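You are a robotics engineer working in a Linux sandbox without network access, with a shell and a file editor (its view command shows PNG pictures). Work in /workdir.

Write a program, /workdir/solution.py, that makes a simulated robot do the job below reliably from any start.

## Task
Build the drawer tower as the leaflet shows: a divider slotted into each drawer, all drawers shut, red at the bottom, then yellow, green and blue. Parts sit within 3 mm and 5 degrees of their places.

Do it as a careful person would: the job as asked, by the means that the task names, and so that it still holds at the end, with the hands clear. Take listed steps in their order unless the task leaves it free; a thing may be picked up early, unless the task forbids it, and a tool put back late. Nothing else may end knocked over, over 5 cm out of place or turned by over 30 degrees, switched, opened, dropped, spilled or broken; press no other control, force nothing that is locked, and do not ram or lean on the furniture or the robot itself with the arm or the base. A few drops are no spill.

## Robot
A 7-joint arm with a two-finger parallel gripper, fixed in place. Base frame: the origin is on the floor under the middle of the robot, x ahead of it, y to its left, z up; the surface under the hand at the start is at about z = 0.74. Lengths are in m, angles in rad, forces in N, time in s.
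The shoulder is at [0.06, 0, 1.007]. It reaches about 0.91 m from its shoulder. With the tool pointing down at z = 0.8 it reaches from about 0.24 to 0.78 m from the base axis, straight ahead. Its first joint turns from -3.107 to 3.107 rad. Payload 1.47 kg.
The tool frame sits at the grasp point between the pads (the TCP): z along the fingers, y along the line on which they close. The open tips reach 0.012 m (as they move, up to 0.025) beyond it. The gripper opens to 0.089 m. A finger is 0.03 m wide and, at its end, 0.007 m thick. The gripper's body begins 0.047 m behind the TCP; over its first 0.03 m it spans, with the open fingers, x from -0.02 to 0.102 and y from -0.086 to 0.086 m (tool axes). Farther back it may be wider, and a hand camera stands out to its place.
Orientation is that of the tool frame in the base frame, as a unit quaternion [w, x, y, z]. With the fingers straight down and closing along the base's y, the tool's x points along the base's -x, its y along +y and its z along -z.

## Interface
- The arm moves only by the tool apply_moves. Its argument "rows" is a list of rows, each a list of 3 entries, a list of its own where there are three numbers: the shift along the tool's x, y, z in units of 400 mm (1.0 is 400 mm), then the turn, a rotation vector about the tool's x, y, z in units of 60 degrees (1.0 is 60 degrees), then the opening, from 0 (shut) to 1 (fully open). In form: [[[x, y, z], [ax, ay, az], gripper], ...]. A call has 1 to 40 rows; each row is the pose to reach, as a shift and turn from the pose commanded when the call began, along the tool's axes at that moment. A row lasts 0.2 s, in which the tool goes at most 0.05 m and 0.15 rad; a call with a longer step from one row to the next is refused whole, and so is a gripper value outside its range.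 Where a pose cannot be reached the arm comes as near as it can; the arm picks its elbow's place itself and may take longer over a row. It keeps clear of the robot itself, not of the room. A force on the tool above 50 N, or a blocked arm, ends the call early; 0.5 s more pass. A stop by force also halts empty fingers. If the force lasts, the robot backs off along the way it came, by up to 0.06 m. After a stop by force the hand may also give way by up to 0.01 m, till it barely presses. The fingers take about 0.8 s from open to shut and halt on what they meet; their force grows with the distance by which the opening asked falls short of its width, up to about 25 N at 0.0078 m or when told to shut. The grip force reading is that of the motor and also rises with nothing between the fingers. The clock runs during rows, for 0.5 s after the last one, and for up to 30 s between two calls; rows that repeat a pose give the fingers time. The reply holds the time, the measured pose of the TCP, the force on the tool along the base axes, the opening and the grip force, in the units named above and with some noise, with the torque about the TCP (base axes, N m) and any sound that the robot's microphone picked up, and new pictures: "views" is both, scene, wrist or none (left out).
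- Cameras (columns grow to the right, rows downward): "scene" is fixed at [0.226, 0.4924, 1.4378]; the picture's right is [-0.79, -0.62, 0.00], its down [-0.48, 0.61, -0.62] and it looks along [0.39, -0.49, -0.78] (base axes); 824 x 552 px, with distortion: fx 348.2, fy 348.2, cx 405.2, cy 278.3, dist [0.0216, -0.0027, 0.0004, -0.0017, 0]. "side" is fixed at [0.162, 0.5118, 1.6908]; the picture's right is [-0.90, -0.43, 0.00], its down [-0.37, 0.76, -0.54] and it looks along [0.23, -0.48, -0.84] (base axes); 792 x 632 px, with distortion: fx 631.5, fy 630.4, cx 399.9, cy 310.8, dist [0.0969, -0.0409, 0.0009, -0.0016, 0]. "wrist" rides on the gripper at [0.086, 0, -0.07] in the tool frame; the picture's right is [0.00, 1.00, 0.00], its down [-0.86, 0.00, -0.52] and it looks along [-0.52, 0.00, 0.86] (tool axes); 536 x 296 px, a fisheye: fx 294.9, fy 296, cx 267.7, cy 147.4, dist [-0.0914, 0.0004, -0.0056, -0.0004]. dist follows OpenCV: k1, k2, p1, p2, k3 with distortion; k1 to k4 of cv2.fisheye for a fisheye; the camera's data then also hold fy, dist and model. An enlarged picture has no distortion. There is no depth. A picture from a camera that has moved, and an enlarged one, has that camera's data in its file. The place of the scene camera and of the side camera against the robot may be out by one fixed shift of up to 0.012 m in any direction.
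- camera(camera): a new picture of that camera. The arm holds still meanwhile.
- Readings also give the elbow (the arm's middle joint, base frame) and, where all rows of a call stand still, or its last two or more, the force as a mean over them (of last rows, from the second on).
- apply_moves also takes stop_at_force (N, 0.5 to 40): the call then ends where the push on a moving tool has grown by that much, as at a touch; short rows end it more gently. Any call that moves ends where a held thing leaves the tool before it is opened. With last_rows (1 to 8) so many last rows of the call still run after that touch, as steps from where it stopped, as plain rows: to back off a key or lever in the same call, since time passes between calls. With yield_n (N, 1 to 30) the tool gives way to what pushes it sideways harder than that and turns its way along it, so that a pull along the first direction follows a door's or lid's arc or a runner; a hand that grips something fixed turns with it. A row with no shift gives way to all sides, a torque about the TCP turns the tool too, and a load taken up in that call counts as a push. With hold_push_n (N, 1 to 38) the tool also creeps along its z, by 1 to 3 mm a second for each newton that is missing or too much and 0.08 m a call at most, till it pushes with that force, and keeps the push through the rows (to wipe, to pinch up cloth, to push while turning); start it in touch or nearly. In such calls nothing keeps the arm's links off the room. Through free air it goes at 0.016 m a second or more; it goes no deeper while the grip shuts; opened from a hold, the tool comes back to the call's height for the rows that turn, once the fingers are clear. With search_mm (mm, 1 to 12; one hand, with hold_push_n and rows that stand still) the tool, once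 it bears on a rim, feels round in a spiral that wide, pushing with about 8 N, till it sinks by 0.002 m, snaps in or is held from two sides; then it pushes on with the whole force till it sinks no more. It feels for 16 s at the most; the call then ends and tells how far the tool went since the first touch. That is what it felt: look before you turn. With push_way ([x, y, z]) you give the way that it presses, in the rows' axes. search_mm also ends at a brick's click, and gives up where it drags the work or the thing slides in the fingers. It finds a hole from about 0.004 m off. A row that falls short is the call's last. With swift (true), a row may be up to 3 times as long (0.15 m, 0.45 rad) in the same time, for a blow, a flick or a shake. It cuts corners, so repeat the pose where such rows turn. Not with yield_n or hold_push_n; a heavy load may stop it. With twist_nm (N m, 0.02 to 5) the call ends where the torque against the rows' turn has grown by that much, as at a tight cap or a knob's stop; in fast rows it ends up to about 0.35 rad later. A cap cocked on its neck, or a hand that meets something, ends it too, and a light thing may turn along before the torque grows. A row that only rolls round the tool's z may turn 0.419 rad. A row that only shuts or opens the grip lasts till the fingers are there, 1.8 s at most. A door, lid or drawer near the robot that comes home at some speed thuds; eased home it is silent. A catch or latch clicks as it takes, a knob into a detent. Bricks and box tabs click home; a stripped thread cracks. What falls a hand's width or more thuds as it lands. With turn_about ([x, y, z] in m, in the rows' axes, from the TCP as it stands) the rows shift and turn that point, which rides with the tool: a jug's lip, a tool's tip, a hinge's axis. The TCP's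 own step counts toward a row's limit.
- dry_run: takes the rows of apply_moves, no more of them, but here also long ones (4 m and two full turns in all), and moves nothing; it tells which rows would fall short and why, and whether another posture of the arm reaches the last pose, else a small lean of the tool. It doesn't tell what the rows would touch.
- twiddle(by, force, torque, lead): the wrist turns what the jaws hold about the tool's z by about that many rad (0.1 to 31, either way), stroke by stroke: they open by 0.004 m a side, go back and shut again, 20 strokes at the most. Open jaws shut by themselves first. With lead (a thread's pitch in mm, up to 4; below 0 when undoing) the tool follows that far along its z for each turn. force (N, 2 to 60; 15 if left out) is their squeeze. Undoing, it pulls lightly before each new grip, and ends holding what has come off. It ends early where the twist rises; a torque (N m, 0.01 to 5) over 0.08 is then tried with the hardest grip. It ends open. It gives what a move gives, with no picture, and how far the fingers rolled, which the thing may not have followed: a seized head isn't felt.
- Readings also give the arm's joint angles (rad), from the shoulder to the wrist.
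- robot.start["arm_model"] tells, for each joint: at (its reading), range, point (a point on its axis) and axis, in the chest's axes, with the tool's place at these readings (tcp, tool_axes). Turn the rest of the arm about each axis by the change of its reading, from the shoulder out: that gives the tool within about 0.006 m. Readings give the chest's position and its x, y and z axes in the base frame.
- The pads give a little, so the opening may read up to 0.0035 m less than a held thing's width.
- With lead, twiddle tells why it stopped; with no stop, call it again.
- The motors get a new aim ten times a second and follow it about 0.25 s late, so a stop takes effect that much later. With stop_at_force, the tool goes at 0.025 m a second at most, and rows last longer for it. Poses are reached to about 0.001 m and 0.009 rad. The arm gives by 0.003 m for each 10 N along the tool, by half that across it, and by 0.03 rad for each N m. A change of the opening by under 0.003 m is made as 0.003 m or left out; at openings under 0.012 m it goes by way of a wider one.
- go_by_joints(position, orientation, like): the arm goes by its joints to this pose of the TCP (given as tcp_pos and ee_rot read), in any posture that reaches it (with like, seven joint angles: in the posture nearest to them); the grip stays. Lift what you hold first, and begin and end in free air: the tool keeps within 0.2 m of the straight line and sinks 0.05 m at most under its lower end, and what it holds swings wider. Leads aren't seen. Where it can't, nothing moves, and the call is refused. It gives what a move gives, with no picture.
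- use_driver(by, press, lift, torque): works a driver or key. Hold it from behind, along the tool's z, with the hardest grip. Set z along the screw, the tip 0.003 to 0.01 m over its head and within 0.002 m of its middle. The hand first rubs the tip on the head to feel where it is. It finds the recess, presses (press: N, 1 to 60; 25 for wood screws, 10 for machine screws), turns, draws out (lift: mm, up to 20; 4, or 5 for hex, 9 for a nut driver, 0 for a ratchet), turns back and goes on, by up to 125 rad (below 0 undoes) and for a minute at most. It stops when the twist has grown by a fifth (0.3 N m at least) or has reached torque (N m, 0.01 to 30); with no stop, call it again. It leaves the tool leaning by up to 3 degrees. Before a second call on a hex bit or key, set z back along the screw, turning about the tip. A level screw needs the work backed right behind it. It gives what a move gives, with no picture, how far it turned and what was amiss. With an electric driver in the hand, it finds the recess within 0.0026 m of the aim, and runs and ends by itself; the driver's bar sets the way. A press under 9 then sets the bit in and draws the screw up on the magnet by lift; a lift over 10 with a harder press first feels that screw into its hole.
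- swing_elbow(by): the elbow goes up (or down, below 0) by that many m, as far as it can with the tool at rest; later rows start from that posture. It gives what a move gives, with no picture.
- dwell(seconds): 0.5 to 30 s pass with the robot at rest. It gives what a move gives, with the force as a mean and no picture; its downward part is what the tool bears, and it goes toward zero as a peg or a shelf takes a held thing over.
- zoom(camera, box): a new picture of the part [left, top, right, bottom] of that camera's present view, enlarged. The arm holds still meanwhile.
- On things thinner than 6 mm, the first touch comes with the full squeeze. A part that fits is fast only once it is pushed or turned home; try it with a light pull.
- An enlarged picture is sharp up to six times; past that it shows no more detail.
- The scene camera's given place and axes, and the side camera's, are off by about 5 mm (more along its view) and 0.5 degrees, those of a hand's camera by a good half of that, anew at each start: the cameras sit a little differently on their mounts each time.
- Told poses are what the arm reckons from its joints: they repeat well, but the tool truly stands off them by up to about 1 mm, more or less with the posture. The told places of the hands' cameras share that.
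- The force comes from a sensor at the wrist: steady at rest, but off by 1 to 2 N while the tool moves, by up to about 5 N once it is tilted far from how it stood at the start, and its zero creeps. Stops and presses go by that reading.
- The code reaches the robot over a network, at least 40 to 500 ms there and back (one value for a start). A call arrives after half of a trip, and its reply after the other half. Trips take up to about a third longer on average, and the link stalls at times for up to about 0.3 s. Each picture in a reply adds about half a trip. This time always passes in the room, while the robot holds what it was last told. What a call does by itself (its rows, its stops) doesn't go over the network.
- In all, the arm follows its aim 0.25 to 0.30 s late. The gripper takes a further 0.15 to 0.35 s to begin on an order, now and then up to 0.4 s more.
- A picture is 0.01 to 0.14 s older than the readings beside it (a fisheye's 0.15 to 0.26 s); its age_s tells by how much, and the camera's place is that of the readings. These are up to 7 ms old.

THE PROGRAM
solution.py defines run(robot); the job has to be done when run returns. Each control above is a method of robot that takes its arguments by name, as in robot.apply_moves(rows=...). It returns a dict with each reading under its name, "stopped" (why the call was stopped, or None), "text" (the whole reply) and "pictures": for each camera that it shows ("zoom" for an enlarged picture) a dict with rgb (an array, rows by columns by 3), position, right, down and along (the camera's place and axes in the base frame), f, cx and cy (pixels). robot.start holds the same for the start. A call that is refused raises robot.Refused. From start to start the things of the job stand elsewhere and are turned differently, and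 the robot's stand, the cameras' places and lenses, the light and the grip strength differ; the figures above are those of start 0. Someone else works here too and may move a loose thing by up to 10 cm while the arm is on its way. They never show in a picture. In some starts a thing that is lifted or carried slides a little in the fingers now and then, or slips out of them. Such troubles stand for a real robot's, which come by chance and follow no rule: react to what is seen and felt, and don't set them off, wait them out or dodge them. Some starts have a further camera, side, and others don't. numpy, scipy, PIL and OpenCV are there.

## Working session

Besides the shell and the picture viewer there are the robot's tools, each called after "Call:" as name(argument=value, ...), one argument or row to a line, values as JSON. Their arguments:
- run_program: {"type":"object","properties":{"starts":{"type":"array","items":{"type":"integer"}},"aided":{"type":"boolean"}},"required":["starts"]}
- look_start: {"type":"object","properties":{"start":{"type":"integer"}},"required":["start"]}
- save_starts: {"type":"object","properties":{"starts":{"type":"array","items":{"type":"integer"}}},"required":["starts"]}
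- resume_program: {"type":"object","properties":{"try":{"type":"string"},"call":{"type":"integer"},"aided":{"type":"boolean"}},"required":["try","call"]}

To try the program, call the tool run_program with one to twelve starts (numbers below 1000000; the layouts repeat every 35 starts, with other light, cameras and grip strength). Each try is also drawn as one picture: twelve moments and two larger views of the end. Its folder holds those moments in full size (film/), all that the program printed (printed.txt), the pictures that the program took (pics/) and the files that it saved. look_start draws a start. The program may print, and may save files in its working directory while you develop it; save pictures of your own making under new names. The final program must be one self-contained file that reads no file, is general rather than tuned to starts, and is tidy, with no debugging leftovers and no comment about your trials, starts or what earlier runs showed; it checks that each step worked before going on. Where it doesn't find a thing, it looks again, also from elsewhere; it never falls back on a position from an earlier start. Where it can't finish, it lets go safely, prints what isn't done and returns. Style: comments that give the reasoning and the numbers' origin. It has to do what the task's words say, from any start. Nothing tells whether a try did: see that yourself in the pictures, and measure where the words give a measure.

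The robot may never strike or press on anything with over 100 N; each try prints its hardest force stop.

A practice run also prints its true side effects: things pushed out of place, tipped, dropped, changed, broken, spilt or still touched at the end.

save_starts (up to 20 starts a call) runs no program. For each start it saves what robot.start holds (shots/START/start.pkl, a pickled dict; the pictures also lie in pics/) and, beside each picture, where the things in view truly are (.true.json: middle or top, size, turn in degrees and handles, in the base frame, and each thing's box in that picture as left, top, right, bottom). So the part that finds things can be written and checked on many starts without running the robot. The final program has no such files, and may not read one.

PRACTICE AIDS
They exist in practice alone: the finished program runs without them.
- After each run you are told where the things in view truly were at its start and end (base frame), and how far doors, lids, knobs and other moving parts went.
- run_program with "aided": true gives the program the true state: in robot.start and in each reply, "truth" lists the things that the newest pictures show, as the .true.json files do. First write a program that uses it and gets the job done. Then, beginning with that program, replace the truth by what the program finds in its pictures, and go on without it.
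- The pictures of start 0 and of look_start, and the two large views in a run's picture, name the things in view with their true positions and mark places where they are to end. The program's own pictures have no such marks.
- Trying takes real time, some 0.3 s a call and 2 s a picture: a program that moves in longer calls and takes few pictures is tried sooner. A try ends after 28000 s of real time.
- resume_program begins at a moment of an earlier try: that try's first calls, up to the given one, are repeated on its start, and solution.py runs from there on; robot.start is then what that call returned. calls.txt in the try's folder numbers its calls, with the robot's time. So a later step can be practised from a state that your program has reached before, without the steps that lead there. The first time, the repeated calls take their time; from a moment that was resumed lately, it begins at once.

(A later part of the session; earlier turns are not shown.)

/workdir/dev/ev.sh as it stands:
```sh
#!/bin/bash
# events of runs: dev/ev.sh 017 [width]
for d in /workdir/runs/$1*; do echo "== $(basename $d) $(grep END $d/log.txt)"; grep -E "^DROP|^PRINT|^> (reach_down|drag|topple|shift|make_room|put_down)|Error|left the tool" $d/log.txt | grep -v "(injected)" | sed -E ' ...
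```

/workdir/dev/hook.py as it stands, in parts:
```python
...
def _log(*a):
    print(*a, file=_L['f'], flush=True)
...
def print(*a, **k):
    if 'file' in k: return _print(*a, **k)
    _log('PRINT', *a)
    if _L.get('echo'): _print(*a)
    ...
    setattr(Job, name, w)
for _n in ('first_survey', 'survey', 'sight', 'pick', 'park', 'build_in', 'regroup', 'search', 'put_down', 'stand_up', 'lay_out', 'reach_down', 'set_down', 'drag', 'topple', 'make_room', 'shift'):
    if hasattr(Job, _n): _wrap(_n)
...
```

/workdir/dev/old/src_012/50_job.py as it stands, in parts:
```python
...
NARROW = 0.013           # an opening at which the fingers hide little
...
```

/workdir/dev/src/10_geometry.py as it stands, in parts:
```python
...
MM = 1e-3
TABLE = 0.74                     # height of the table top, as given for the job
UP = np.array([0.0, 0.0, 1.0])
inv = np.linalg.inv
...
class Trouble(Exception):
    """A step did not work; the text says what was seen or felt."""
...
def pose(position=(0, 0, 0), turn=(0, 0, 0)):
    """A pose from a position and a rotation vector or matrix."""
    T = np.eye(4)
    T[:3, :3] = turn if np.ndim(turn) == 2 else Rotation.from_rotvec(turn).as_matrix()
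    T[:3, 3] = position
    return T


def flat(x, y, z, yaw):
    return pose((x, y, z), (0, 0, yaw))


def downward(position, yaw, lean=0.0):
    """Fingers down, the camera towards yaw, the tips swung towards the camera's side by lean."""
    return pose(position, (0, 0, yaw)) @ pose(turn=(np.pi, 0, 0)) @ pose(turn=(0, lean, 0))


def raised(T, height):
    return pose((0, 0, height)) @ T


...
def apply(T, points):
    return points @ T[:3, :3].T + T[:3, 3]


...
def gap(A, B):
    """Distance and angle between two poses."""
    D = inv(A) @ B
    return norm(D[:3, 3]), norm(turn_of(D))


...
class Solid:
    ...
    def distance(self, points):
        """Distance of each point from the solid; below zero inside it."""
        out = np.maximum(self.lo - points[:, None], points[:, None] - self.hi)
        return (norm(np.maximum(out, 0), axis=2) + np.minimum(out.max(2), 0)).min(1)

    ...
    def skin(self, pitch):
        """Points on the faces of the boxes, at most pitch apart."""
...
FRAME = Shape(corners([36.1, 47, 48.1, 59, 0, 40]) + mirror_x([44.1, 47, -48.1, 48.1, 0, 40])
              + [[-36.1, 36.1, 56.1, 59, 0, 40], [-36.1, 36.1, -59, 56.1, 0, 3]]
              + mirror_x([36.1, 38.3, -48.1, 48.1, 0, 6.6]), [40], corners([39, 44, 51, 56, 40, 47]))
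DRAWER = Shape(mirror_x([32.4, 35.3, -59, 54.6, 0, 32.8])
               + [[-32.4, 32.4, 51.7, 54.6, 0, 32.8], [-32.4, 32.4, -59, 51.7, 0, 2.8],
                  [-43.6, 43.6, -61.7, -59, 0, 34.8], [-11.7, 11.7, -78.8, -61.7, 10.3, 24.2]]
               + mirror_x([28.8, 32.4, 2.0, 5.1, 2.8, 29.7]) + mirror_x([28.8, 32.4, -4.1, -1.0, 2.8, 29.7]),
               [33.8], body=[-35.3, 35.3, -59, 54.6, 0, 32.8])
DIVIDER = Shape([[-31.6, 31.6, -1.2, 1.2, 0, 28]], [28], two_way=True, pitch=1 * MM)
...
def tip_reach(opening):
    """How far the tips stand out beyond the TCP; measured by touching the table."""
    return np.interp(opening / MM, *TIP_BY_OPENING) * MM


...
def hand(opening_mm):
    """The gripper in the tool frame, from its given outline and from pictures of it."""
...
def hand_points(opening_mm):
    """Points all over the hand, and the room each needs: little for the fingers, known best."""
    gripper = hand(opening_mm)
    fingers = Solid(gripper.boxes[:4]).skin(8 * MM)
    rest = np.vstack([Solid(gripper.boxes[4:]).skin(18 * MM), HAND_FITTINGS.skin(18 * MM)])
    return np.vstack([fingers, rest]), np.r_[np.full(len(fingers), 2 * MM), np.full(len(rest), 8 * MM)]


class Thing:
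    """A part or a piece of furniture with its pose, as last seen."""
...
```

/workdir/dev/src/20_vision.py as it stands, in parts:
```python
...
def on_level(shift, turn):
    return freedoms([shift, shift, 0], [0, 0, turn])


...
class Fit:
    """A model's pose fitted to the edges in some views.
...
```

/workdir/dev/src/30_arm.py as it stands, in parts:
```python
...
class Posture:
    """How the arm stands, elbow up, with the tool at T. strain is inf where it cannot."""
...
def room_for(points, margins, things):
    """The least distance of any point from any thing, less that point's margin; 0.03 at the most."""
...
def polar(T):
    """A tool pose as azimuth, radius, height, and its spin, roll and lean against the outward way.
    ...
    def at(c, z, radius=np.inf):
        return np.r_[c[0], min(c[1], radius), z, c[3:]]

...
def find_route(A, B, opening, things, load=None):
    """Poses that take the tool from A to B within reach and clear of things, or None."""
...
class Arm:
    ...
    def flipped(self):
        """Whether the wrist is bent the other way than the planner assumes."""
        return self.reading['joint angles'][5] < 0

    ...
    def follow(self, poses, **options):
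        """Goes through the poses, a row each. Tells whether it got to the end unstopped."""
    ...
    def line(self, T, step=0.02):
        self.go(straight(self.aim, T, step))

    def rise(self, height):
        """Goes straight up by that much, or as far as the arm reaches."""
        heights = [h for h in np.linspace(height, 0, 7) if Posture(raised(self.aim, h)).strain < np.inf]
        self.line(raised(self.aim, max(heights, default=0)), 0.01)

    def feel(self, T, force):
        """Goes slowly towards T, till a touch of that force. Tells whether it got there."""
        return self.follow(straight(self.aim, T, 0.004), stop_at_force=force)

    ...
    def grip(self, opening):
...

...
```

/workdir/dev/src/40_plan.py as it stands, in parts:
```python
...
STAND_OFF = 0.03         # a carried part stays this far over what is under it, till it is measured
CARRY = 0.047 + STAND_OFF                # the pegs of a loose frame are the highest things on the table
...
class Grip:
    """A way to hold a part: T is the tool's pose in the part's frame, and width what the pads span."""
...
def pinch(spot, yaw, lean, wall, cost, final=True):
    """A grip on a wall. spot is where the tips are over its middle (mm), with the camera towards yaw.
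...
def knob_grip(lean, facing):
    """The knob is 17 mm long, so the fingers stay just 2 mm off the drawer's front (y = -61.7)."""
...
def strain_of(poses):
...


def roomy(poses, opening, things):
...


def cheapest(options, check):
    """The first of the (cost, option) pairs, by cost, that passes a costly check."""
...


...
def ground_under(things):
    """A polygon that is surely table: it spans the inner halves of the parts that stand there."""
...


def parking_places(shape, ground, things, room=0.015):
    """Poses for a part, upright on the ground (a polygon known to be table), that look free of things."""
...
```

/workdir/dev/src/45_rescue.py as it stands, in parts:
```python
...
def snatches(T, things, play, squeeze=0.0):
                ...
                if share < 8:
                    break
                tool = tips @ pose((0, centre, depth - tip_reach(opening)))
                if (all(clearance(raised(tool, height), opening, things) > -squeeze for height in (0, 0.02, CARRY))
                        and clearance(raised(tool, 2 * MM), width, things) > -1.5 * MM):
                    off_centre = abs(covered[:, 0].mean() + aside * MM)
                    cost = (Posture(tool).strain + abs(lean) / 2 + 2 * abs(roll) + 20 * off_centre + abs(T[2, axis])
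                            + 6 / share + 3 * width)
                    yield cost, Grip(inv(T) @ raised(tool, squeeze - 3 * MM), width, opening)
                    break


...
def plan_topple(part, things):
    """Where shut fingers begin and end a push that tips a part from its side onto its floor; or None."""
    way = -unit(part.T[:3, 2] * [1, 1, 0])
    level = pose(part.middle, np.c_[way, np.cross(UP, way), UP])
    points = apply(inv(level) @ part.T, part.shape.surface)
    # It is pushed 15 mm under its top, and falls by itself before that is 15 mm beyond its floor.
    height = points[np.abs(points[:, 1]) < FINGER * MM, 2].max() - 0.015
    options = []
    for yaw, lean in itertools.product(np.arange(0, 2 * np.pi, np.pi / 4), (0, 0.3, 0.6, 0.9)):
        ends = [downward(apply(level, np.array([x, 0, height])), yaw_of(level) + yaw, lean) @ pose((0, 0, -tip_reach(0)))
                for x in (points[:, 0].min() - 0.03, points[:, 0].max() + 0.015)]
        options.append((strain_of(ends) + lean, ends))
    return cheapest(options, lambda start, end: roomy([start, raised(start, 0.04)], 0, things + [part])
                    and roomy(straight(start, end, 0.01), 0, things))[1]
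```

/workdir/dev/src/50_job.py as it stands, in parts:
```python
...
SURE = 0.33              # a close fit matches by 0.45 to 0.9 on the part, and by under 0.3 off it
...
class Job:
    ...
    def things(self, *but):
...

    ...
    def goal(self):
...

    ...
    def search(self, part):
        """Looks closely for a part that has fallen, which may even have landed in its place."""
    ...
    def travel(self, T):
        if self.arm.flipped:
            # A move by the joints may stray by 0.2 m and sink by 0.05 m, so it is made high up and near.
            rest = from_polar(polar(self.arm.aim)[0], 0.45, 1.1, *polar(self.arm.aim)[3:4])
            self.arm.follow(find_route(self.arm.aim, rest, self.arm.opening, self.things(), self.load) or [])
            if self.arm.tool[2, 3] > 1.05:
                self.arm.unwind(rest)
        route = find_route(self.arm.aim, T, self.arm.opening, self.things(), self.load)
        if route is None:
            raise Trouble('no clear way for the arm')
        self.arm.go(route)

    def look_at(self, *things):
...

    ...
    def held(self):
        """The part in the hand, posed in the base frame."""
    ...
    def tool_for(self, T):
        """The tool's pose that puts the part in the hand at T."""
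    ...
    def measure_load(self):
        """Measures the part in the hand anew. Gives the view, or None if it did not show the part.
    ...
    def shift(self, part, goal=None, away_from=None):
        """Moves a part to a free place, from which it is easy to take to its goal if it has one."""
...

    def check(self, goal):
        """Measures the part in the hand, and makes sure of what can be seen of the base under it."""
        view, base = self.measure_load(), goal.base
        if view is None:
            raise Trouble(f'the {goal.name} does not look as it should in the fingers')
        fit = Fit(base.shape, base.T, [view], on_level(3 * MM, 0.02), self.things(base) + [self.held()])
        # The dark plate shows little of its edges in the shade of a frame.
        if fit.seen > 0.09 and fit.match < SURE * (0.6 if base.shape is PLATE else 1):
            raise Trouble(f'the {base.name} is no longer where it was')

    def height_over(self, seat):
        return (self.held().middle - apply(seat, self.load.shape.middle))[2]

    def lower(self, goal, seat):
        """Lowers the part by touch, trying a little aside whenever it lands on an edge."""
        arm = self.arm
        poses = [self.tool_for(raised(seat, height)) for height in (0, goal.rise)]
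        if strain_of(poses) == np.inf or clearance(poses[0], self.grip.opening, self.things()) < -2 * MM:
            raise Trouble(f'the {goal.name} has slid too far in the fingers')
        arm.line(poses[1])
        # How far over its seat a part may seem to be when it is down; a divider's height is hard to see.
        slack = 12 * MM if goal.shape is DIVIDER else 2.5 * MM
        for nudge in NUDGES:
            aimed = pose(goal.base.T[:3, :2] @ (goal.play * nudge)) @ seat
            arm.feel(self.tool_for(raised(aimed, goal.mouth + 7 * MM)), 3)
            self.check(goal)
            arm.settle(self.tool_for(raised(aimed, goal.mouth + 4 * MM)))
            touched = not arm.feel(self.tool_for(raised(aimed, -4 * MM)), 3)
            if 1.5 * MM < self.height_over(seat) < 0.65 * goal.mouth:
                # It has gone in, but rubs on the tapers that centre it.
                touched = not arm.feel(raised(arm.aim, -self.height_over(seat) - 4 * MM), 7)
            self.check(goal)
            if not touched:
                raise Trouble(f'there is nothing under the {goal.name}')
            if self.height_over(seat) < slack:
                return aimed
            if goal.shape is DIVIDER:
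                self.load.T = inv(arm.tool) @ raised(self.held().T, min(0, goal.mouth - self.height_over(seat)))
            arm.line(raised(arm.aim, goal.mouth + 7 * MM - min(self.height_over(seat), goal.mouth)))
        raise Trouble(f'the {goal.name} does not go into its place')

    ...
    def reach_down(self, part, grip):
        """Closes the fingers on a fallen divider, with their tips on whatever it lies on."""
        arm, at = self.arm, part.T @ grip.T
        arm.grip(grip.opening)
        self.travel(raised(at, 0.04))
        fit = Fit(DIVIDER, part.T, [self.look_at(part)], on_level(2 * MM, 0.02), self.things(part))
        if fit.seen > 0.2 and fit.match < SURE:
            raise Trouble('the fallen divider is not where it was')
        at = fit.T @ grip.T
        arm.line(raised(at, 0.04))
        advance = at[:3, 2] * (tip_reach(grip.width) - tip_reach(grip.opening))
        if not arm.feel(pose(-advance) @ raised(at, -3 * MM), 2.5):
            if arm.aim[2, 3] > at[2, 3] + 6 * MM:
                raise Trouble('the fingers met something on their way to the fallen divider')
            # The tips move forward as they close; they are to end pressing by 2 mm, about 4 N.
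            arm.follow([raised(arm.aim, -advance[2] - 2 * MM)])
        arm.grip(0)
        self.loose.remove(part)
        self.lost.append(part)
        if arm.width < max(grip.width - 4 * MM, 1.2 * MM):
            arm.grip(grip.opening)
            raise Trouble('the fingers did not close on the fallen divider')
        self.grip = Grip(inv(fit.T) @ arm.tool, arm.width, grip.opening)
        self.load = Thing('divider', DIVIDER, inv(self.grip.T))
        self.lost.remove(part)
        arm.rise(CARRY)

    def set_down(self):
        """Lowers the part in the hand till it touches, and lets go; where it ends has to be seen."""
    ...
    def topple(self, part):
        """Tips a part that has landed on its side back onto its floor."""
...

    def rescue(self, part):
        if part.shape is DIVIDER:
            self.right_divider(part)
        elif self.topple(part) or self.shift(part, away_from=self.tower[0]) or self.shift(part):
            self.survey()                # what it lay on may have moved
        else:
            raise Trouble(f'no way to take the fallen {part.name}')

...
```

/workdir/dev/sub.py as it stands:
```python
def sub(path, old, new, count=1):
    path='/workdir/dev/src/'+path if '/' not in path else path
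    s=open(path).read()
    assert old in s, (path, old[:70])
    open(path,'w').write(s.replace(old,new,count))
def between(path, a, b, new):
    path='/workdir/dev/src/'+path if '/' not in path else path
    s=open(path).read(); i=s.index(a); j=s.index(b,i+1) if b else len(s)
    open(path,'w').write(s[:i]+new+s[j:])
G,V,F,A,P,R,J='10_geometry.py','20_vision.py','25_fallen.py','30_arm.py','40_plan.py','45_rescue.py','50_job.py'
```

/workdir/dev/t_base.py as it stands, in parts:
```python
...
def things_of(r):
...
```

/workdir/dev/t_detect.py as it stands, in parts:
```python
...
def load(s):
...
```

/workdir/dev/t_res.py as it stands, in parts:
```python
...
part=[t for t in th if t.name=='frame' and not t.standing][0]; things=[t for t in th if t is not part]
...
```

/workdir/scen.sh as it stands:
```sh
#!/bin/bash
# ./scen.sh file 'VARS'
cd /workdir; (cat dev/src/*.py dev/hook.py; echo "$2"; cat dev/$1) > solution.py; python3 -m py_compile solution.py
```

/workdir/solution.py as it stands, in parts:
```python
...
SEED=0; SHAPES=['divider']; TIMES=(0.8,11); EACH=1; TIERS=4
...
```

View /workdir/m1.png

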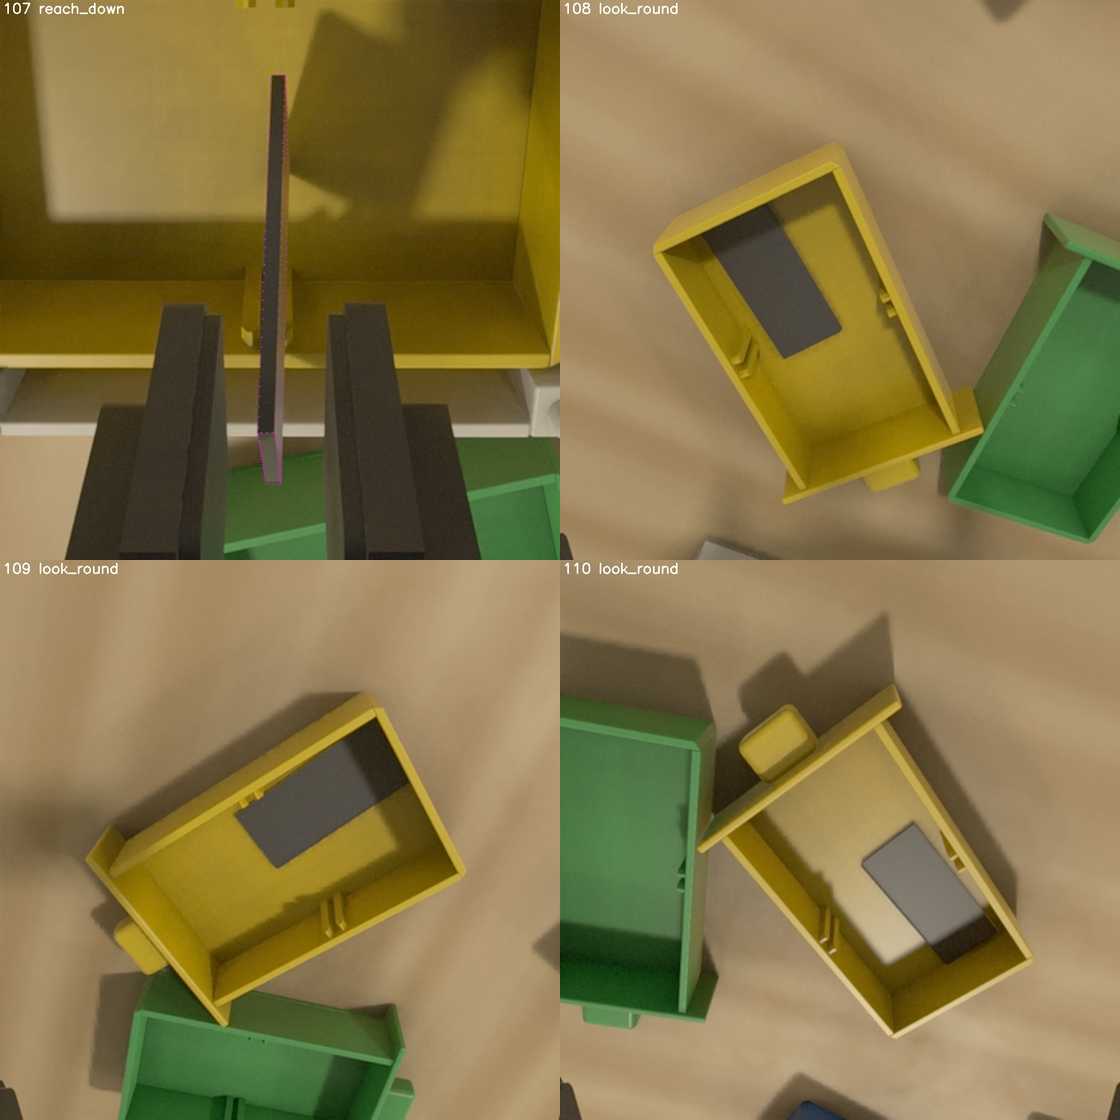

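```bash
cd /workdir/dev; cat > /tmp/e2.py <<'EOF'
import sys; sys.path.insert(0,'/workdir/dev')
from sub import *
# base check only before lowering
between(J, "    def check(self, goal):", "    def height_over", '''    def check(self):
        """Measures the part in the hand, and insists on seeing it there."""
        view = self.measure_load()
        if view is None:
            raise Trouble(f'the {self.load.name} does not look as it should in the fingers')
        return view

''')
s=open('/workdir/dev/src/'+J).read()
s=s.replace("""        self.check(goal)
        lowered = self.lower(goal, seat)""","""        # Under the part, and in its shade, the base matches less well than in the open.
        fit = Fit(goal.base.shape, goal.base.T, [self.check()], on_level(3 * MM, 0.02),
                  self.things(goal.base) + [self.held()])
        if fit.seen > 0.12 and fit.match < 0.7 * SURE:
            raise Trouble(f'the {goal.base.name} is no longer where it was')
        lowered = self.lower(goal, seat)""").replace("self.check(goal)","self.check()")
open('/workdir/dev/src/'+J,'w').write(s)
sub(A, '''        """Whether the wrist is bent the other way than the planner assumes."""
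        return self.reading['joint angles'][5] < 0''', '''        """Whether the wrist or the shoulder has gone over into another posture than the planner assumes."""
        joints = self.reading['joint angles']
        return joints[5] < 0 or abs(joints[2]) > np.pi / 2''')
sub(J, "        if self.arm.flipped:\n", "        if self.arm.flipped and self.load is None:\n")
sub(J, "self.arm.opening, self.things(), self.load) or [])", "self.arm.opening, self.things()) or [])")
between(J, "        advance = at[:3, 2] * (tip_reach(grip.width)", "        self.grip = Grip(inv(fit.T)", '''        advance = at[:3, 2] * (tip_reach(grip.width) - tip_reach(grip.opening))
        # Its faces can be taken anywhere, but its edges only with the tips right down beside them.
        further = 0 if grip.width < NARROW else 6 * MM
        if not arm.feel(pose(-advance) @ raised(at, -further), 2.5):
            if arm.aim[2, 3] > at[2, 3] + 3 * MM:
                raise Trouble('the fingers met something on their way to the fallen divider')
            # The tips move forward as they close; they are to end pressing by 2 mm, about 4 N.
            arm.follow([raised(arm.aim, -advance[2] - further / 3)])
        arm.grip(0)
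        self.loose.remove(part)
        self.lost.append(part)
        # Any other width than one of its own means that they have missed it, or hold something more.
        if not any(max(size - 4 * MM, 1.2 * MM) < arm.width < size + 2 * MM for size in DIVIDER.size):
            arm.grip(grip.opening)
            raise Trouble('the fingers did not close on the fallen divider')
''')
sub(R, "raised(tool, squeeze - 3 * MM), width, opening)", "raised(tool, squeeze), width, opening)")
EOF
python3 /tmp/e2.py; grep -n "END_GRIP" src/*.py; grep -n "def reach_down" -A32 src/50_job.py
```

```text
src/45_rescue.py:11:END_GRIP = Grip(inv(LYING) @ downward((-7 * MM, 0, 0), 0, 1.0) @ pose((FINGER * MM, 0, -tip_reach(63.2 * MM))),
src/45_rescue.py:17:    poses = [raised(lying @ LYING @ END_GRIP.T, height) for height in (4 * MM, 0.03, CARRY)]
src/45_rescue.py:19:    return strain if strain < np.inf and roomy(poses, END_GRIP.opening, things) else np.inf
src/45_rescue.py:124:        options.append((gap(own, place)[0] + Posture(tool).strain + 2 * Posture(place @ LYING @ END_GRIP.T).strain,
src/50_job.py:542:        way = plan_parking(upright, [(0, END_GRIP)], things, [], self.ground)[1]
src/50_job.py:546:        self.reach_down(part, END_GRIP)
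500:    def reach_down(self, part, grip):
501-        """Closes the fingers on a fallen divider, with their tips on whatever it lies on."""
502-        arm, at = self.arm, part.T @ grip.T
503-        arm.grip(grip.opening)
504-        self.travel(raised(at, 0.04))
505-        fit = Fit(DIVIDER, part.T, [self.look_at(part)], on_level(2 * MM, 0.02), self.things(part))
506-        if fit.seen > 0.2 and fit.match < SURE:
507-            raise Trouble('the fallen divider is not where it was')
508-        at = fit.T @ grip.T
509-        arm.line(raised(at, 0.04))
510-        advance = at[:3, 2] * (tip_reach(grip.width) - tip_reach(grip.opening))
511-        # Its faces can be taken anywhere, but its edges only with the tips right down beside them.
512-        further = 0 if grip.width < NARROW else 6 * MM
513-        if not arm.feel(pose(-advance) @ raised(at, -further), 2.5):
514-            if arm.aim[2, 3] > at[2, 3] + 3 * MM:
515-                raise Trouble('the fingers met something on their way to the fallen divider')
516-            # The tips move forward as they close; they are to end pressing by 2 mm, about 4 N.
517-            arm.follow([raised(arm.aim, -advance[2] - further / 3)])
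518-        arm.grip(0)
519-        self.loose.remove(part)
520-        self.lost.append(part)
521-        # Any other width than one of its own means that they have missed it, or hold something more.
522-        if not any(max(size - 4 * MM, 1.2 * MM) < arm.width < size + 2 * MM for size in DIVIDER.size):
523-            arm.grip(grip.opening)
524-            raise Trouble('the fingers did not close on the fallen divider')
525-        self.grip = Grip(inv(fit.T) @ arm.tool, arm.width, grip.opening)
526-        self.load = Thing('divider', DIVIDER, inv(self.grip.T))
527-        self.lost.remove(part)
528-        arm.rise(CARRY)
529-
530-    def set_down(self):
531-        """Lowers the part in the hand till it touches, and lets go; where it ends has to be seen."""
532-        self.arm.feel(raised(self.arm.aim, TABLE - 2 * MM - apply(self.held().T, self.load.shape.hull)[:, 2].min()), 2.5)
```

```bash
cd /workdir/dev; python3 - <<'EOF'
from sub import *
sub(R, "downward((-7 * MM, 0, 0), 0, 1.0)", "downward((-7 * MM, 0, 3 * MM), 0, 1.0)")
sub(R, "for height in (4 * MM, 0.03, CARRY)]\n    strain", "for height in (MM, 0.03, CARRY)]\n    strain")
EOF
cd ..; grep -h -A9 "^> reach_down" runs/02*/log.txt runs/019*/log.txt | grep -E "grip/(_gi|reach_down)" | awk '{for(i=1;i<=NF;i++) if($i=="w") printf "%s ", $(i+1)}' | fold -w 200; echo; cat dev/scen_tumble.py
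```

```text
0.0703 0.0634 0.0348 0.0281 0.0701 0.0631 0.0668 0.0632 0.0696 0.0632 0.0132 0.0092 0.0356 0.0356 0.0352 0.0352 0.0352 0.0352 0.0352 0.0352 0.07 0.07 0.0888 0.07 0.07 0.0136 0.0024 0.0347 0.028 0.0696
 0.0632 0.0701 0.0632 0.0696 0.0632 0.0701 0.0632 0.0696 0.0632 0.0701 0.0701 0.0632 0.0709 0.0601 0.0698 0.0601 0.0698 0.0605 0.0698 0.0605 0.0704 0.0632 0.07 0.0632 0.0347 0.0215 0.0343 0.0347 0.026
1 0.0343 0.0261 0.0351 0.0242 0.0355 0.0698 0.0605 

# ======== SCENARIO: the real job; the named parts are rolled over and let go from a height ========
# SEED; SHAPES; ROLL (range); HEIGHT (range); TIERS
STEPS = STEPS[:3 * TIERS] + (['cover'] if TIERS == 4 else [])
_I = dict(done=set(), dice=None)
_bi = Job.build_in
def _b(self, goal, seat):
    key = len(self.tower); arm = self.arm
    if any(s in goal.name for s in SHAPES) and key not in _I['done']:
        _I['done'].add(key); d = _I['dice'] = _I['dice'] or np.random.default_rng(int(abs(self.tower[0].T[0, 3]) * 1e3) + SEED)
        for _ in range(400):
            m = self.held().middle; a = d.uniform(0, 6.3); ang = d.uniform(*ROLL)
            p = np.r_[m[:2] + d.uniform(-.08, .08, 2), TABLE + d.uniform(*HEIGHT)]
            T = pose(p, ang * np.array([np.cos(a), np.sin(a), 0])) @ flat(0, 0, 0, d.uniform(-1, 1)) @ pose(-m) @ arm.aim
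            if Posture(T).strain < .2 and T[2, 2] < 0 and clearance(T, 0, self.things(), self.load) > .01 and cv2.pointPolygonTest(self.ground, tuple(map(float, p[:2])), False) > 0 and find_route(arm.aim, T, 0, self.things(), self.load):
                self.travel(T); arm.grip(self.grip.width + .03); arm.follow([arm.aim] * 4); arm.grip(0)
                _log('DROP', goal.name, 'tilt %.1f' % ang, p * 1e3); raise Trouble('injected')
    _bi(self, goal, seat)
Job.build_in = _b
```

```bash
cd /workdir/dev; cat > /tmp/e3.py <<'EOF'
import sys; sys.path.insert(0,'/workdir/dev')
from sub import *
between(J, "    def reach_down(self, part, grip):", "    def set_down(self):", '''    def reach_down(self, part, grip, back=0.04 * UP):
        """Closes the fingers on a fallen part, coming from that far back, and lifts it."""
        arm, at = self.arm, part.T @ grip.T
        arm.grip(grip.opening)
        self.travel(pose(back) @ at)
        fit = Fit(part.shape, part.T, [self.look_at(part)], on_level(2 * MM, 0.02), self.things(part))
        if fit.seen > 0.2 and fit.match < SURE:
            raise Trouble(f'the fallen {part.name} is not where it was')
        at = fit.T @ grip.T
        arm.line(pose(back) @ at)
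        advance = at[:3, 2] * (tip_reach(grip.width) - tip_reach(grip.opening))
        # A divider's edges can be taken only with the tips right down on whatever it lies on.
        further = 6 * MM if part.shape is DIVIDER and grip.width > NARROW else 0
        if not arm.feel(pose(-advance) @ raised(at, -further), 2.5):
            if arm.aim[2, 3] > at[2, 3] + 3 * MM:
                raise Trouble(f'the fingers met something on their way to the fallen {part.name}')
            # The tips move forward as they close; they are to end pressing by 2 mm, about 4 N.
            arm.follow([raised(arm.aim, -advance[2] - further / 3)])
        arm.grip(0)
        self.loose.remove(part)
        self.lost.append(part)
        # Any other width than the part's own means that they have missed it, or hold something more.
        if not any(max(width - 4 * MM, 1.2 * MM) < arm.width < width + 2 * MM
                   for width in (DIVIDER.size if part.shape is DIVIDER else [grip.width])):
            arm.grip(grip.opening)
            arm.feel(pose(back) @ at, 4)
            raise Trouble(f'the fingers did not close on the fallen {part.name}')
        self.grip = Grip(inv(fit.T) @ arm.tool, arm.width, grip.opening)
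        self.load = Thing(part.name, part.shape, inv(self.grip.T))
        self.lost.remove(part)
        arm.rise(CARRY)

''')
sub(J, "    def rescue(self, part):", '''    def upend(self, part):
        """Stands a part that has landed upside down on its back end, from where it can be tipped."""
        plan = part.T[2, 2] < 0 and plan_upending(part, self.things(part), self.ground)
        if not plan:
            return False
        grip, stand = plan
        self.reach_down(part, grip, -0.05 * (part.T @ grip.T)[:3, 2])
        self.travel(self.tool_for(raised(stand, STAND_OFF)))
        self.set_down()
        self.search(self.lost[-1])
        return True

    def rescue(self, part):''')
sub(J, "elif self.topple(part) or self.shift(part, away_from=self.tower[0]) or self.shift(part):",
       "elif self.topple(part) or self.upend(part) or self.shift(part, away_from=self.tower[0]) or self.shift(part):")
sub(R, "before that is 15 mm beyond its floor", "before that is 25 mm beyond its floor")
sub(R, "points[:, 0].max() + 0.015)]", "points[:, 0].max() + 0.025)]")
open('/workdir/dev/src/'+R,'a').write('''

def front_grips(shape):
    """Grips on a part that lies upside down: on a drawer's knob, or from under a frame's floor on a post."""
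    own = []
    if shape is DRAWER:
        own = [knob_grip(0.15 * k * facing, facing) for facing in (1, -1) for k in range(7)]
    elif shape is FRAME:
        own = [pinch((x, -53), np.pi / 2, lean, (16, 0, 3, 10.9, 24), 0) for x in (-41.55, 41.55) for lean in (0.9, 1.05)]
    return [Grip(pose((0, 0, shape.size[2]), (0, np.pi, 0)) @ grip.T, grip.width, grip.opening) for grip in own]


def plan_upending(part, things, ground):
    """A grip on a part that lies upside down, and its pose on end, with room to fall on its floor; or None."""
    shape, options = part.shape, []
    back = shape.hi[:, 1].max()
    on_end, places = pose((0, back, back), (-np.pi / 2, 0, 0)), list(parking_places(shape, ground, things))
    for grip in front_grips(shape):
        at = part.T @ grip.T
        poses = [at @ pose((0, 0, -0.05)), at, raised(at, CARRY)]
        strain = strain_of(poses)
        if strain < np.inf and roomy(poses, grip.opening, things):
            options += [(strain + Posture(place @ on_end @ grip.T).strain + gap(place, part.T)[0], (grip, place @ on_end))
                        for place in places]

    def works(grip, stand):
        points = np.vstack([apply(T, shape.surface) for T in (stand, stand @ inv(on_end))])
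        poses = [raised(stand @ grip.T, height) for height in (0, STAND_OFF, 0.045)]
        return (room_for(points, np.zeros(len(points)), things) > 0.02
                and strain_of(poses) < np.inf and roomy(poses, grip.opening, things)
                and find_route(raised(part.T @ grip.T, CARRY), poses[1], 0, things, Thing('', shape, inv(grip.T)))
                and plan_topple(Thing('', shape, stand), things))

    return cheapest(options, works)[1]
''')
EOF
python3 /tmp/e3.py; cat lib.py; cat t_res.py | head -30
```

```text
import sys,pickle,time,glob,json
sys.path.insert(0,'/workdir'); sys.path.insert(0,'/workdir/dev')
exec(compile(''.join(open(f).read() for f in sorted(glob.glob('/workdir/dev/src/*.py'))),'/workdir/solution.py','exec'))
np.set_printoptions(suppress=True,linewidth=170,precision=2)
from t_base import *
V=pickle.load(open('/workdir/runs/024_start14/views.pkl','rb'))
r=V[-1]; th=things_of(r); g=ground_under([t for t in things_of(V[13]) if t.name!='leaflet'])
part=[t for t in th if t.name=='frame' and not t.standing][0]; things=[t for t in th if t is not part]
holds=list(itertools.islice(usable_grips(part,things),5)); print([(round(c,2),h.T[:3,3]*1e3) for c,h in holds])
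for h in grips(FRAME):
    s=strain_of(stops(part.T,h,CARRY))
    if s<.3 and h.cost<.1: print(h.T[:3,3]*1e3,round(s,2),[round(clearance(T,h.opening,things)*1e3,1) for T in stops(part.T,h,CARRY)])
plate=[t for t in th if t.name=='plate'][0]
ko=[Thing('',TOWER_YARD,plate.T)]
print(len(list(parking_places(FRAME,g,things+ko))), len(list(parking_places(FRAME,g,things))))
print(plan_parking(part,holds,things,ko,g)[0], plan_parking(part,holds,things,[],g)[0])
```

```bash
cd /workdir/dev; cat > t_up.py <<'EOF'
from t_base import *
for shape in (DRAWER,FRAME):
    for g in front_grips(shape):
        U=pose((0,0,TABLE+shape.size[2]),(0,np.pi,0)); at=U@g.T
        pts,m=hand_points(int(round(g.opening/MM))); fine=np.vstack([pts,hand(int(round(g.opening/MM))).skin(1.5*MM)])
        d=[round(shape.distance(apply(g.T@pose((0,0,-b)),fine)).min()*1e3,1) for b in (0,.01,.02,.04)]
        print(g.T[:3,3]*1e3,d,'table',round((apply(at,fine)[:,2].min()-TABLE)*1e3,1), 'shut', round((apply(at,hand(int(g.width/MM)).skin(2*MM))[:,2].min()-TABLE)*1e3,1))
V=pickle.load(open('/workdir/runs/026_start5/views.pkl','rb'))
r=V[-1]; th=things_of(r); g=ground_under([t for t in things_of(V[15]) if t.name!='leaflet'])
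th=[t for t in th if t.name!='green drawer']
for shape in (DRAWER,FRAME):
  for yaw in np.arange(0,6.28,np.pi/6):
    part=Thing('x',shape,flat(.509,-.139,TABLE,yaw)@pose((0,0,shape.size[2]),(0,np.pi,0))); t=time.time()
    p=plan_upending(part,th,g); print(round(np.degrees(yaw)), p and (polar(part.T@p[0].T),polar(p[1]@p[0].T)), round(time.time()-t,1))
EOF
OMP_NUM_THREADS=1 python3 t_up.py
```

```text
[  0.   -78.7    2.62] [np.float64(2.0), np.float64(2.0), np.float64(2.0), np.float64(13.7)] table 8.4 shut 7.5
[  0.   -82.22   2.89] [np.float64(2.1), np.float64(3.6), np.float64(5.1), np.float64(17.4)] table 6.1 shut 5.2
[  0.   -85.32   3.72] [np.float64(2.3), np.float64(5.2), np.float64(8.2), np.float64(21.4)] table 3.9 shut 3.0
[  0.   -87.94   3.05] [np.float64(2.4), np.float64(6.7), np.float64(9.9), np.float64(26.8)] table 3.8 shut 3.0
[  0.   -90.02   2.96] [np.float64(2.5), np.float64(7.3), np.float64(11.3), np.float64(29.5)] table 3.7 shut 3.0
[  0.   -91.5    3.52] [np.float64(2.6), np.float64(7.3), np.float64(12.2), np.float64(30.7)] table 3.6 shut 3.0
[  0.   -92.36   4.71] [np.float64(2.7), np.float64(7.3), np.float64(12.6), np.float64(31.2)] table 3.5 shut 3.0
[  0.   -78.7    2.62] [np.float64(2.0), np.float64(2.0), np.float64(2.0), np.float64(13.7)] table 8.4 shut 7.5
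[  0.   -82.22   2.89] [np.float64(2.1), np.float64(3.6), np.float64(5.1), np.float64(17.4)] table 6.1 shut 5.2
[ -0.   -85.32   3.72] [np.float64(2.3), np.float64(5.2), np.float64(8.2), np.float64(21.4)] table 3.9 shut 3.0
[ -0.   -87.94   3.05] [np.float64(2.4), np.float64(6.7), np.float64(9.9), np.float64(26.8)] table 3.8 shut 3.0
[ -0.   -90.02   2.96] [np.float64(2.5), np.float64(7.3), np.float64(11.3), np.float64(29.5)] table 3.7 shut 3.0
[ -0.   -91.5    3.52] [np.float64(2.6), np.float64(7.3), np.float64(12.2), np.float64(30.7)] table -0.9 shut 3.0
[ -0.   -92.36   4.71] [np.float64(2.7), np.float64(7.3), np.float64(12.6), np.float64(31.2)] table -18.3 shut 3.0
[ 41.55 -72.51  15.52] [np.float64(3.3), np.float64(3.2), np.float64(3.2), np.float64(17.2)] table 4.4 shut 4.3
[ 41.55 -74.61  18.6 ] [np.float64(6.3), np.float64(6.3), np.float64(6.4), np.float64(21.5)] table 3.1 shut 3.0
[-41.55 -72.51  15.52] [np.float64(3.3), np.float64(3.2), np.float64(3.2), np.float64(17.2)] table 4.4 shut 4.3
[-41.55 -74.61  18.6 ] [np.float64(6.3), np.float64(6.3), np.float64(6.4), np.float64(21.5)] table 3.1 shut 3.0
0 None 0.1
30 (array([-0.4 ,  0.53,  0.77,  2.5 , -0.  , -0.  ]), array([-0.11,  0.45,  0.87, -1.46, -0.  , -1.57])) 13.8
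60 (array([-0.33,  0.55,  0.77, -0.19,  0.  , -0.15]), array([-0.11,  0.45,  0.88,  1.68,  0.  ,  1.42])) 3.3
90 (array([-0.26,  0.55,  0.77,  0.26,  0.  , -0.15]), array([-0.11,  0.45,  0.88,  1.68,  0.  ,  1.42])) 5.5
120 (array([-0.19,  0.53,  0.77, -2.43, -0.  , -0.  ]), array([-0.11,  0.45,  0.87, -1.46, -0.  , -1.57])) 2.2
150 (array([-0.14,  0.49,  0.77, -1.95, -0.  ,  0.  ]), array([-0.11,  0.45,  0.87, -1.46, -0.  , -1.57])) 1.7
180 (array([-0.12,  0.45,  0.77, -1.45, -0.  ,  0.3 ]), array([-0.14,  0.42,  0.88, -0.9 , -0.  , -1.27])) 4.3
210 (array([-0.15,  0.41,  0.77, -0.9 , -0.  ,  0.6 ]), array([-0.26,  0.43,  0.88, -0.26,  0.  , -0.97])) 8.3
240 (array([-0.26,  0.39,  0.77, -0.27, -0.  , -0.  ]), array([-0.11,  0.45,  0.87, -1.46, -0.  , -1.57])) 5.7
270 (array([-0.36,  0.4 ,  0.77,  0.36, -0.  ,  0.  ]), array([-0.11,  0.45,  0.87, -1.46, -0.  , -1.57])) 6.8
300 None 0.2
330 None 0.2
0 (array([-0.41,  0.53,  0.77,  1.98, -0.  ,  0.9 ]), array([-0.11,  0.41,  0.87, -1.46, -0.  , -0.67])) 12.4
30 None 0.2
60 None 0.2
90 None 0.2
120 None 0.2
150 None 0.2
180 (array([-0.16,  0.41,  0.77, -1.41, -0.  ,  0.9 ]), array([-0.11,  0.41,  0.87, -1.46, -0.  , -0.67])) 3.8
210 (array([-0.12,  0.45,  0.77, -0.92, -0.  ,  0.9 ]), array([-0.09,  0.49,  0.87, -1.48, -0.  , -0.67])) 4.8
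240 None 0.2
270 None 0.2
300 None 0.2
330 None 0.2
```

```bash
cd /workdir/dev; python3 - <<'EOF'
from sub import *
sub(R, '''    """Grips on a part that lies upside down: on a drawer's knob, or from under a frame's floor on a post."""
    own = []
    if shape is DRAWER:
        own = [knob_grip(0.15 * k * facing, facing) for facing in (1, -1) for k in range(7)]
''', '''    """Grips on a part that lies upside down: a drawer's knob or body, or a post under a frame's floor."""
    own = []
    if shape is DRAWER:
        own = ([knob_grip(0.15 * k * facing, facing) for facing in (1, -1) for k in range(1, 7)]
               + [pinch((0, -25), facing * np.pi / 2, lean * facing, (33, 22, 3, 70.6, 82), 0)
                  for facing in (1, -1) for lean in (0.3, 0.6)])
''')
sub(R, "        strain = strain_of(poses)\n        if strain < np.inf and roomy(poses, grip.opening, things):\n            options +=", 
 "        # The more the hand leans at first, the less it has to afterwards.\n        strain = strain_of(poses) - at[2, 2] * -1\n        if strain < np.inf and roomy(poses, grip.opening, things):\n            options +=".replace("- at[2, 2] * -1","- 2 * at[2, 2]"))
EOF
cat > scen_over.py <<'EOF'

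# ======== SCENARIO: the real job; the named parts are put upside down first ========
# SEED; SHAPES; TIERS
STEPS = STEPS[:3 * TIERS] + (['cover'] if TIERS == 4 else [])
_I = dict(done=set(), dice=None)
_bi = Job.build_in
def _b(self, goal, seat):
    key = len(self.tower); arm = self.arm; sh = goal.shape
    if any(s in goal.name for s in SHAPES) and key not in _I['done']:
        _I['done'].add(key); d = _I['dice'] = _I['dice'] or np.random.default_rng(int(abs(self.tower[0].T[0, 3]) * 1e3) + SEED)
        back = sh.hi[:, 1].max(); on_end = pose((0, back, back), (-np.pi / 2, 0, 0)); over = pose((0, 0, sh.size[2]), (0, np.pi, 0))
        places = list(parking_places(sh, self.ground, self.things())); d.shuffle(places)
        for place in places[:600]:
            fake = place @ on_end; stand = fake @ over; T = self.tool_for(stand); pts = np.vstack([apply(U, sh.surface) for U in (place, stand)])
            if (Posture(T).strain < .3 and T[2, 2] < .1 and room_for(pts, np.zeros(len(pts)), self.things()) > .008 and roomy([T], self.grip.opening, self.things())
                    and find_route(arm.aim, raised(T, .03), 0, self.things(), self.load) and plan_topple(Thing('', sh, fake), self.things())):
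                self.travel(raised(T, .03)); self.set_down(); self.lost.pop(); part = Thing(goal.name, sh, fake); self.loose.append(part)
                _log('DROP', goal.name, 'over'); self.topple(part); return
    _bi(self, goal, seat)
Job.build_in = _b
EOF
sed -i "s/'drag', 'topple',/'drag', 'topple', 'upend',/" hook.py; sed -i 's/drag|topple|/drag|topple|upend|/' ev.sh
OMP_NUM_THREADS=1 python3 t_up.py | sed -n '17,36p' | sed 's/np.float64//g; s/array//g'; cd ..; ./scen.sh scen_over.py "SEED=0; SHAPES=['drawer','frame']; TIERS=2"
```

```text
[ 41.55 -72.51  15.52] [(3.3), (3.2), (3.2), (17.2)] table 4.4 shut 4.3
[ 41.55 -74.61  18.6 ] [(6.3), (6.3), (6.4), (21.5)] table 3.1 shut 3.0
[-41.55 -72.51  15.52] [(3.3), (3.2), (3.2), (17.2)] table 4.4 shut 4.3
[-41.55 -74.61  18.6 ] [(6.3), (6.3), (6.4), (21.5)] table 3.1 shut 3.0
0 (([-0.36,  0.48,  0.77,  1.93, -0.  ,  0.6 ]), ([-0.26,  0.42,  0.82, -0.26,  0.  , -0.97])) 3.4
30 (([-0.34,  0.49,  0.77, -0.71,  0.  , -0.6 ]), ([-0.1 ,  0.45,  0.82,  1.67,  0.  ,  0.97])) 8.0
60 (([-0.31,  0.5 ,  0.77, -0.21,  0.  , -0.6 ]), ([-0.1 ,  0.45,  0.82,  1.67,  0.  ,  0.97])) 3.8
90 (([-0.25,  0.55,  0.77,  0.25,  0.  , -0.3 ]), ([-0.11,  0.45,  0.88,  1.68, -0.  ,  1.27])) 5.6
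120 None 3.3
150 None 3.3
180 (([-0.24,  0.46,  0.77, -1.33, -0.  ,  0.6 ]), ([-0.26,  0.42,  0.82, -0.26,  0.  , -0.97])) 7.6
210 (([-0.15,  0.41,  0.77, -0.9 , -0.  ,  0.9 ]), ([-0.26,  0.43,  0.89, -0.26,  0.  , -0.67])) 11.4
240 (([-0.25,  0.39,  0.77, -0.27, -0.  ,  0.15]), ([-0.11,  0.45,  0.88, -1.46, -0.  , -1.42])) 6.6
270 (([-0.36,  0.39,  0.77,  0.36, -0.  ,  0.15]), ([-0.11,  0.45,  0.88, -1.46, -0.  , -1.42])) 8.5
300 (([-0.35,  0.45,  0.77,  0.87, -0.  ,  0.6 ]), ([-0.26,  0.42,  0.82, -0.26,  0.  , -0.97])) 4.9
330 (([-0.36,  0.46,  0.77,  1.41, -0.  ,  0.6 ]), ([-0.26,  0.42,  0.82, -0.26,  0.  , -0.97])) 5.4
0 (([-0.41,  0.53,  0.77,  1.98, -0.  ,  0.9 ]), ([-0.11,  0.41,  0.87, -1.46, -0.  , -0.67])) 10.7
30 None 0.2
60 None 0.2
90 None 0.2
```

Call:
run_program(
  starts=[1,5,13],
  aided=true,
)

```text
start 1: the program ran to its end; ended at 575 s after 282 calls; force stops 0; side effects: none; picture: runs/027_start1/film.png
truly, at the start (base frame, m): weighted foot plate middle [0.451, 0.024, 0.749], turned -36.0 degrees; tier frame middle [0.349, 0.185, 0.763], turned -78.0 degrees; red stacking drawer middle [0.544, -0.239, 0.757], turned -89.0 degrees; black divider middle [0.36, -0.384, 0.758], turned -81.0 degrees; tier frame middle [0.528, 0.17, 0.763], turned -95.0 degrees; yellow stacking drawer middle [0.356, -0.124, 0.757], turned -93.0 degrees; black divider middle [0.396, -0.379, 0.758], turned -81.0 degrees; tier frame middle [0.363, 0.361, 0.763], turned 42.0 degrees; green stacking drawer middle [0.549, -0.126, 0.757], turned -90.0 degrees; black divider middle [0.431, -0.373, 0.758], turned -81.0 degrees; tier frame middle [0.546, 0.357, 0.763], turned -7.0 degrees; blue stacking drawer middle [0.36, -0.244, 0.757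], turned -91.0 degrees; black divider middle [0.467, -0.367, 0.758], turned -81.0 degrees; tower top cover middle [0.708, -0.265, 0.754], turned -177.0 degrees; drawer tower leaflet middle [0.766, 0.139, 0.873], turned -90.0 degrees; divider block middle [0.414, -0.376, 0.746], turned -81.0 degrees
truly, at the end (base frame, m): weighted foot plate middle [0.451, 0.024, 0.749], turned -36.0 degrees; tier frame middle [0.451, 0.025, 0.815], turned -36.0 degrees; red stacking drawer middle [0.444, 0.014, 0.772], turned -36.0 degrees; black divider middle [0.362, -0.384, 0.758], turned -81.0 degrees; tier frame middle [0.451, 0.025, 0.775], turned -36.0 degrees; yellow stacking drawer middle [0.444, 0.014, 0.812], turned -36.0 degrees; black divider middle [0.398, -0.378, 0.758], turned -81.0 degrees; tier frame middle [0.363, 0.361, 0.763], turned 42.0 degrees; green stacking drawer middle [0.549, -0.126, 0.757], turned -90.0 degrees; black divider middle [0.451, 0.025, 0.772], turned -36.0 degrees; tier frame middle [0.546, 0.357, 0.763], turned -7.0 degrees; blue stacking drawer middle [0.36, -0.244, 0.757], turned -91.0 degrees; black divider middle [0.452, 0.025, 0.812], turned -36.0 degrees; tower top cover middle [0.708, -0.265, 0.754], turned -177.0 degrees

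start 5: the program ran to its end; ended at 748 s after 369 calls; force stops 0; side effects: none; picture: runs/027_start5/film.png
truly, at the start (base frame, m): weighted foot plate middle [0.65, 0.018, 0.749], turned 111.0 degrees; tier frame middle [0.494, 0.025, 0.763], turned -164.0 degrees; red stacking drawer middle [0.818, -0.26, 0.757], turned -135.0 degrees; black divider middle [0.441, -0.357, 0.758], turned -103.0 degrees; tier frame middle [0.666, 0.178, 0.763], turned -146.0 degrees; yellow stacking drawer middle [0.464, -0.112, 0.757], turned -87.0 degrees; black divider middle [0.477, -0.365, 0.758], turned -103.0 degrees; tier frame middle [0.491, 0.303, 0.763], turned 45.0 degrees; green stacking drawer middle [0.645, -0.139, 0.757], turned -89.0 degrees; black divider middle [0.512, -0.373, 0.758], turned -103.0 degrees; tier frame middle [0.642, 0.351, 0.763], turned -1.0 degrees; blue stacking drawer middle [0.443, -0.234, 0.757], turned -96.0 degrees; black divider middle [0.547, -0.382, 0.758], turned -103.0 degrees; tower top cover middle [0.678, -0.439, 0.754], turned 58.0 degrees; divider block middle [0.494, -0.369, 0.746], turned -103.0 degrees
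truly, at the end (base frame, m): weighted foot plate middle [0.65, 0.018, 0.749], turned 110.0 degrees; tier frame middle [0.65, 0.018, 0.775], turned -69.0 degrees; red stacking drawer middle [0.638, 0.013, 0.772], turned -69.0 degrees; black divider middle [0.441, -0.357, 0.758], turned -103.0 degrees; tier frame middle [0.666, 0.178, 0.763], turned -146.0 degrees; yellow stacking drawer middle [0.638, 0.013, 0.812], turned -69.0 degrees; black divider middle [0.651, 0.018, 0.772], turned -69.0 degrees; tier frame middle [0.651, 0.017, 0.815], turned -69.0 degrees; green stacking drawer middle [0.645, -0.139, 0.757], turned -89.0 degrees; black divider middle [0.65, 0.017, 0.812], turned -69.0 degrees; tier frame middle [0.728, 0.382, 0.763], turned -3.0 degrees; blue stacking drawer middle [0.443, -0.234, 0.757], turned -96.0 degrees; black divider middle [0.546, -0.382, 0.758], turned -103.0 degrees; tower top cover middle [0.678, -0.439, 0.754], turned 58.0 degrees

start 13: the program ran to its end; ended at 936 s after 391 calls; force stops 0; side effects: none; picture: runs/027_start13/film.png
truly, at the start (base frame, m): weighted foot plate middle [0.451, -0.077, 0.749], turned -52.0 degrees; tier frame middle [0.524, 0.065, 0.763], turned -91.0 degrees; red stacking drawer middle [0.623, -0.341, 0.757], turned -90.0 degrees; black divider middle [0.438, -0.514, 0.758], turned -75.0 degrees; tier frame middle [0.655, 0.023, 0.763], turned 0.0 degrees; yellow stacking drawer middle [0.455, -0.229, 0.757], turned -89.0 degrees; black divider middle [0.473, -0.505, 0.758], turned -75.0 degrees; tier frame middle [0.445, 0.251, 0.763], turned -154.0 degrees; green stacking drawer middle [0.624, -0.161, 0.757], turned -82.0 degrees; black divider middle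 [0.508, -0.495, 0.758], turned -75.0 degrees; tier frame middle [0.695, 0.167, 0.763], turned 99.0 degrees; blue stacking drawer middle [0.46, -0.346, 0.757], turned -92.0 degrees; black divider middle [0.543, -0.486, 0.758], turned -75.0 degrees; tower top cover middle [0.759, -0.516, 0.754], turned -43.0 degrees; divider block middle [0.49, -0.5, 0.746], turned -75.0 degrees
truly, at the end (base frame, m): weighted foot plate middle [0.451, -0.077, 0.749], turned -52.0 degrees; tier frame middle [0.451, -0.077, 0.775], turned 129.0 degrees; red stacking drawer middle [0.461, -0.069, 0.772], turned 128.0 degrees; black divider middle [0.438, -0.514, 0.758], turned -75.0 degrees; tier frame middle [0.655, 0.023, 0.763], turned 0.0 degrees; yellow stacking drawer middle [0.461, -0.069, 0.812], turned 128.0 degrees; black divider middle [0.473, -0.505, 0.758], turned -75.0 degrees; tier frame middle [0.451, -0.077, 0.815], turned 129.0 degrees; green stacking drawer middle [0.624, -0.161, 0.757], turned -82.0 degrees; black divider middle [0.451, -0.077, 0.772], turned -51.0 degrees; tier frame middle [0.695, 0.167, 0.763], turned 99.0 degrees; blue stacking drawer middle [0.46, -0.346, 0.757], turned -92.0 degrees; black divider middle [0.45, -0.077, 0.812], turned -51.0 degrees; tower top cover middle [0.759, -0.516, 0.754], turned -43.0 degrees
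truly, parts that move: door lever turns from 0 (shut) to 40 (open) degrees: -0 at the start, -0 to -0 on the way, -0 at the end
```

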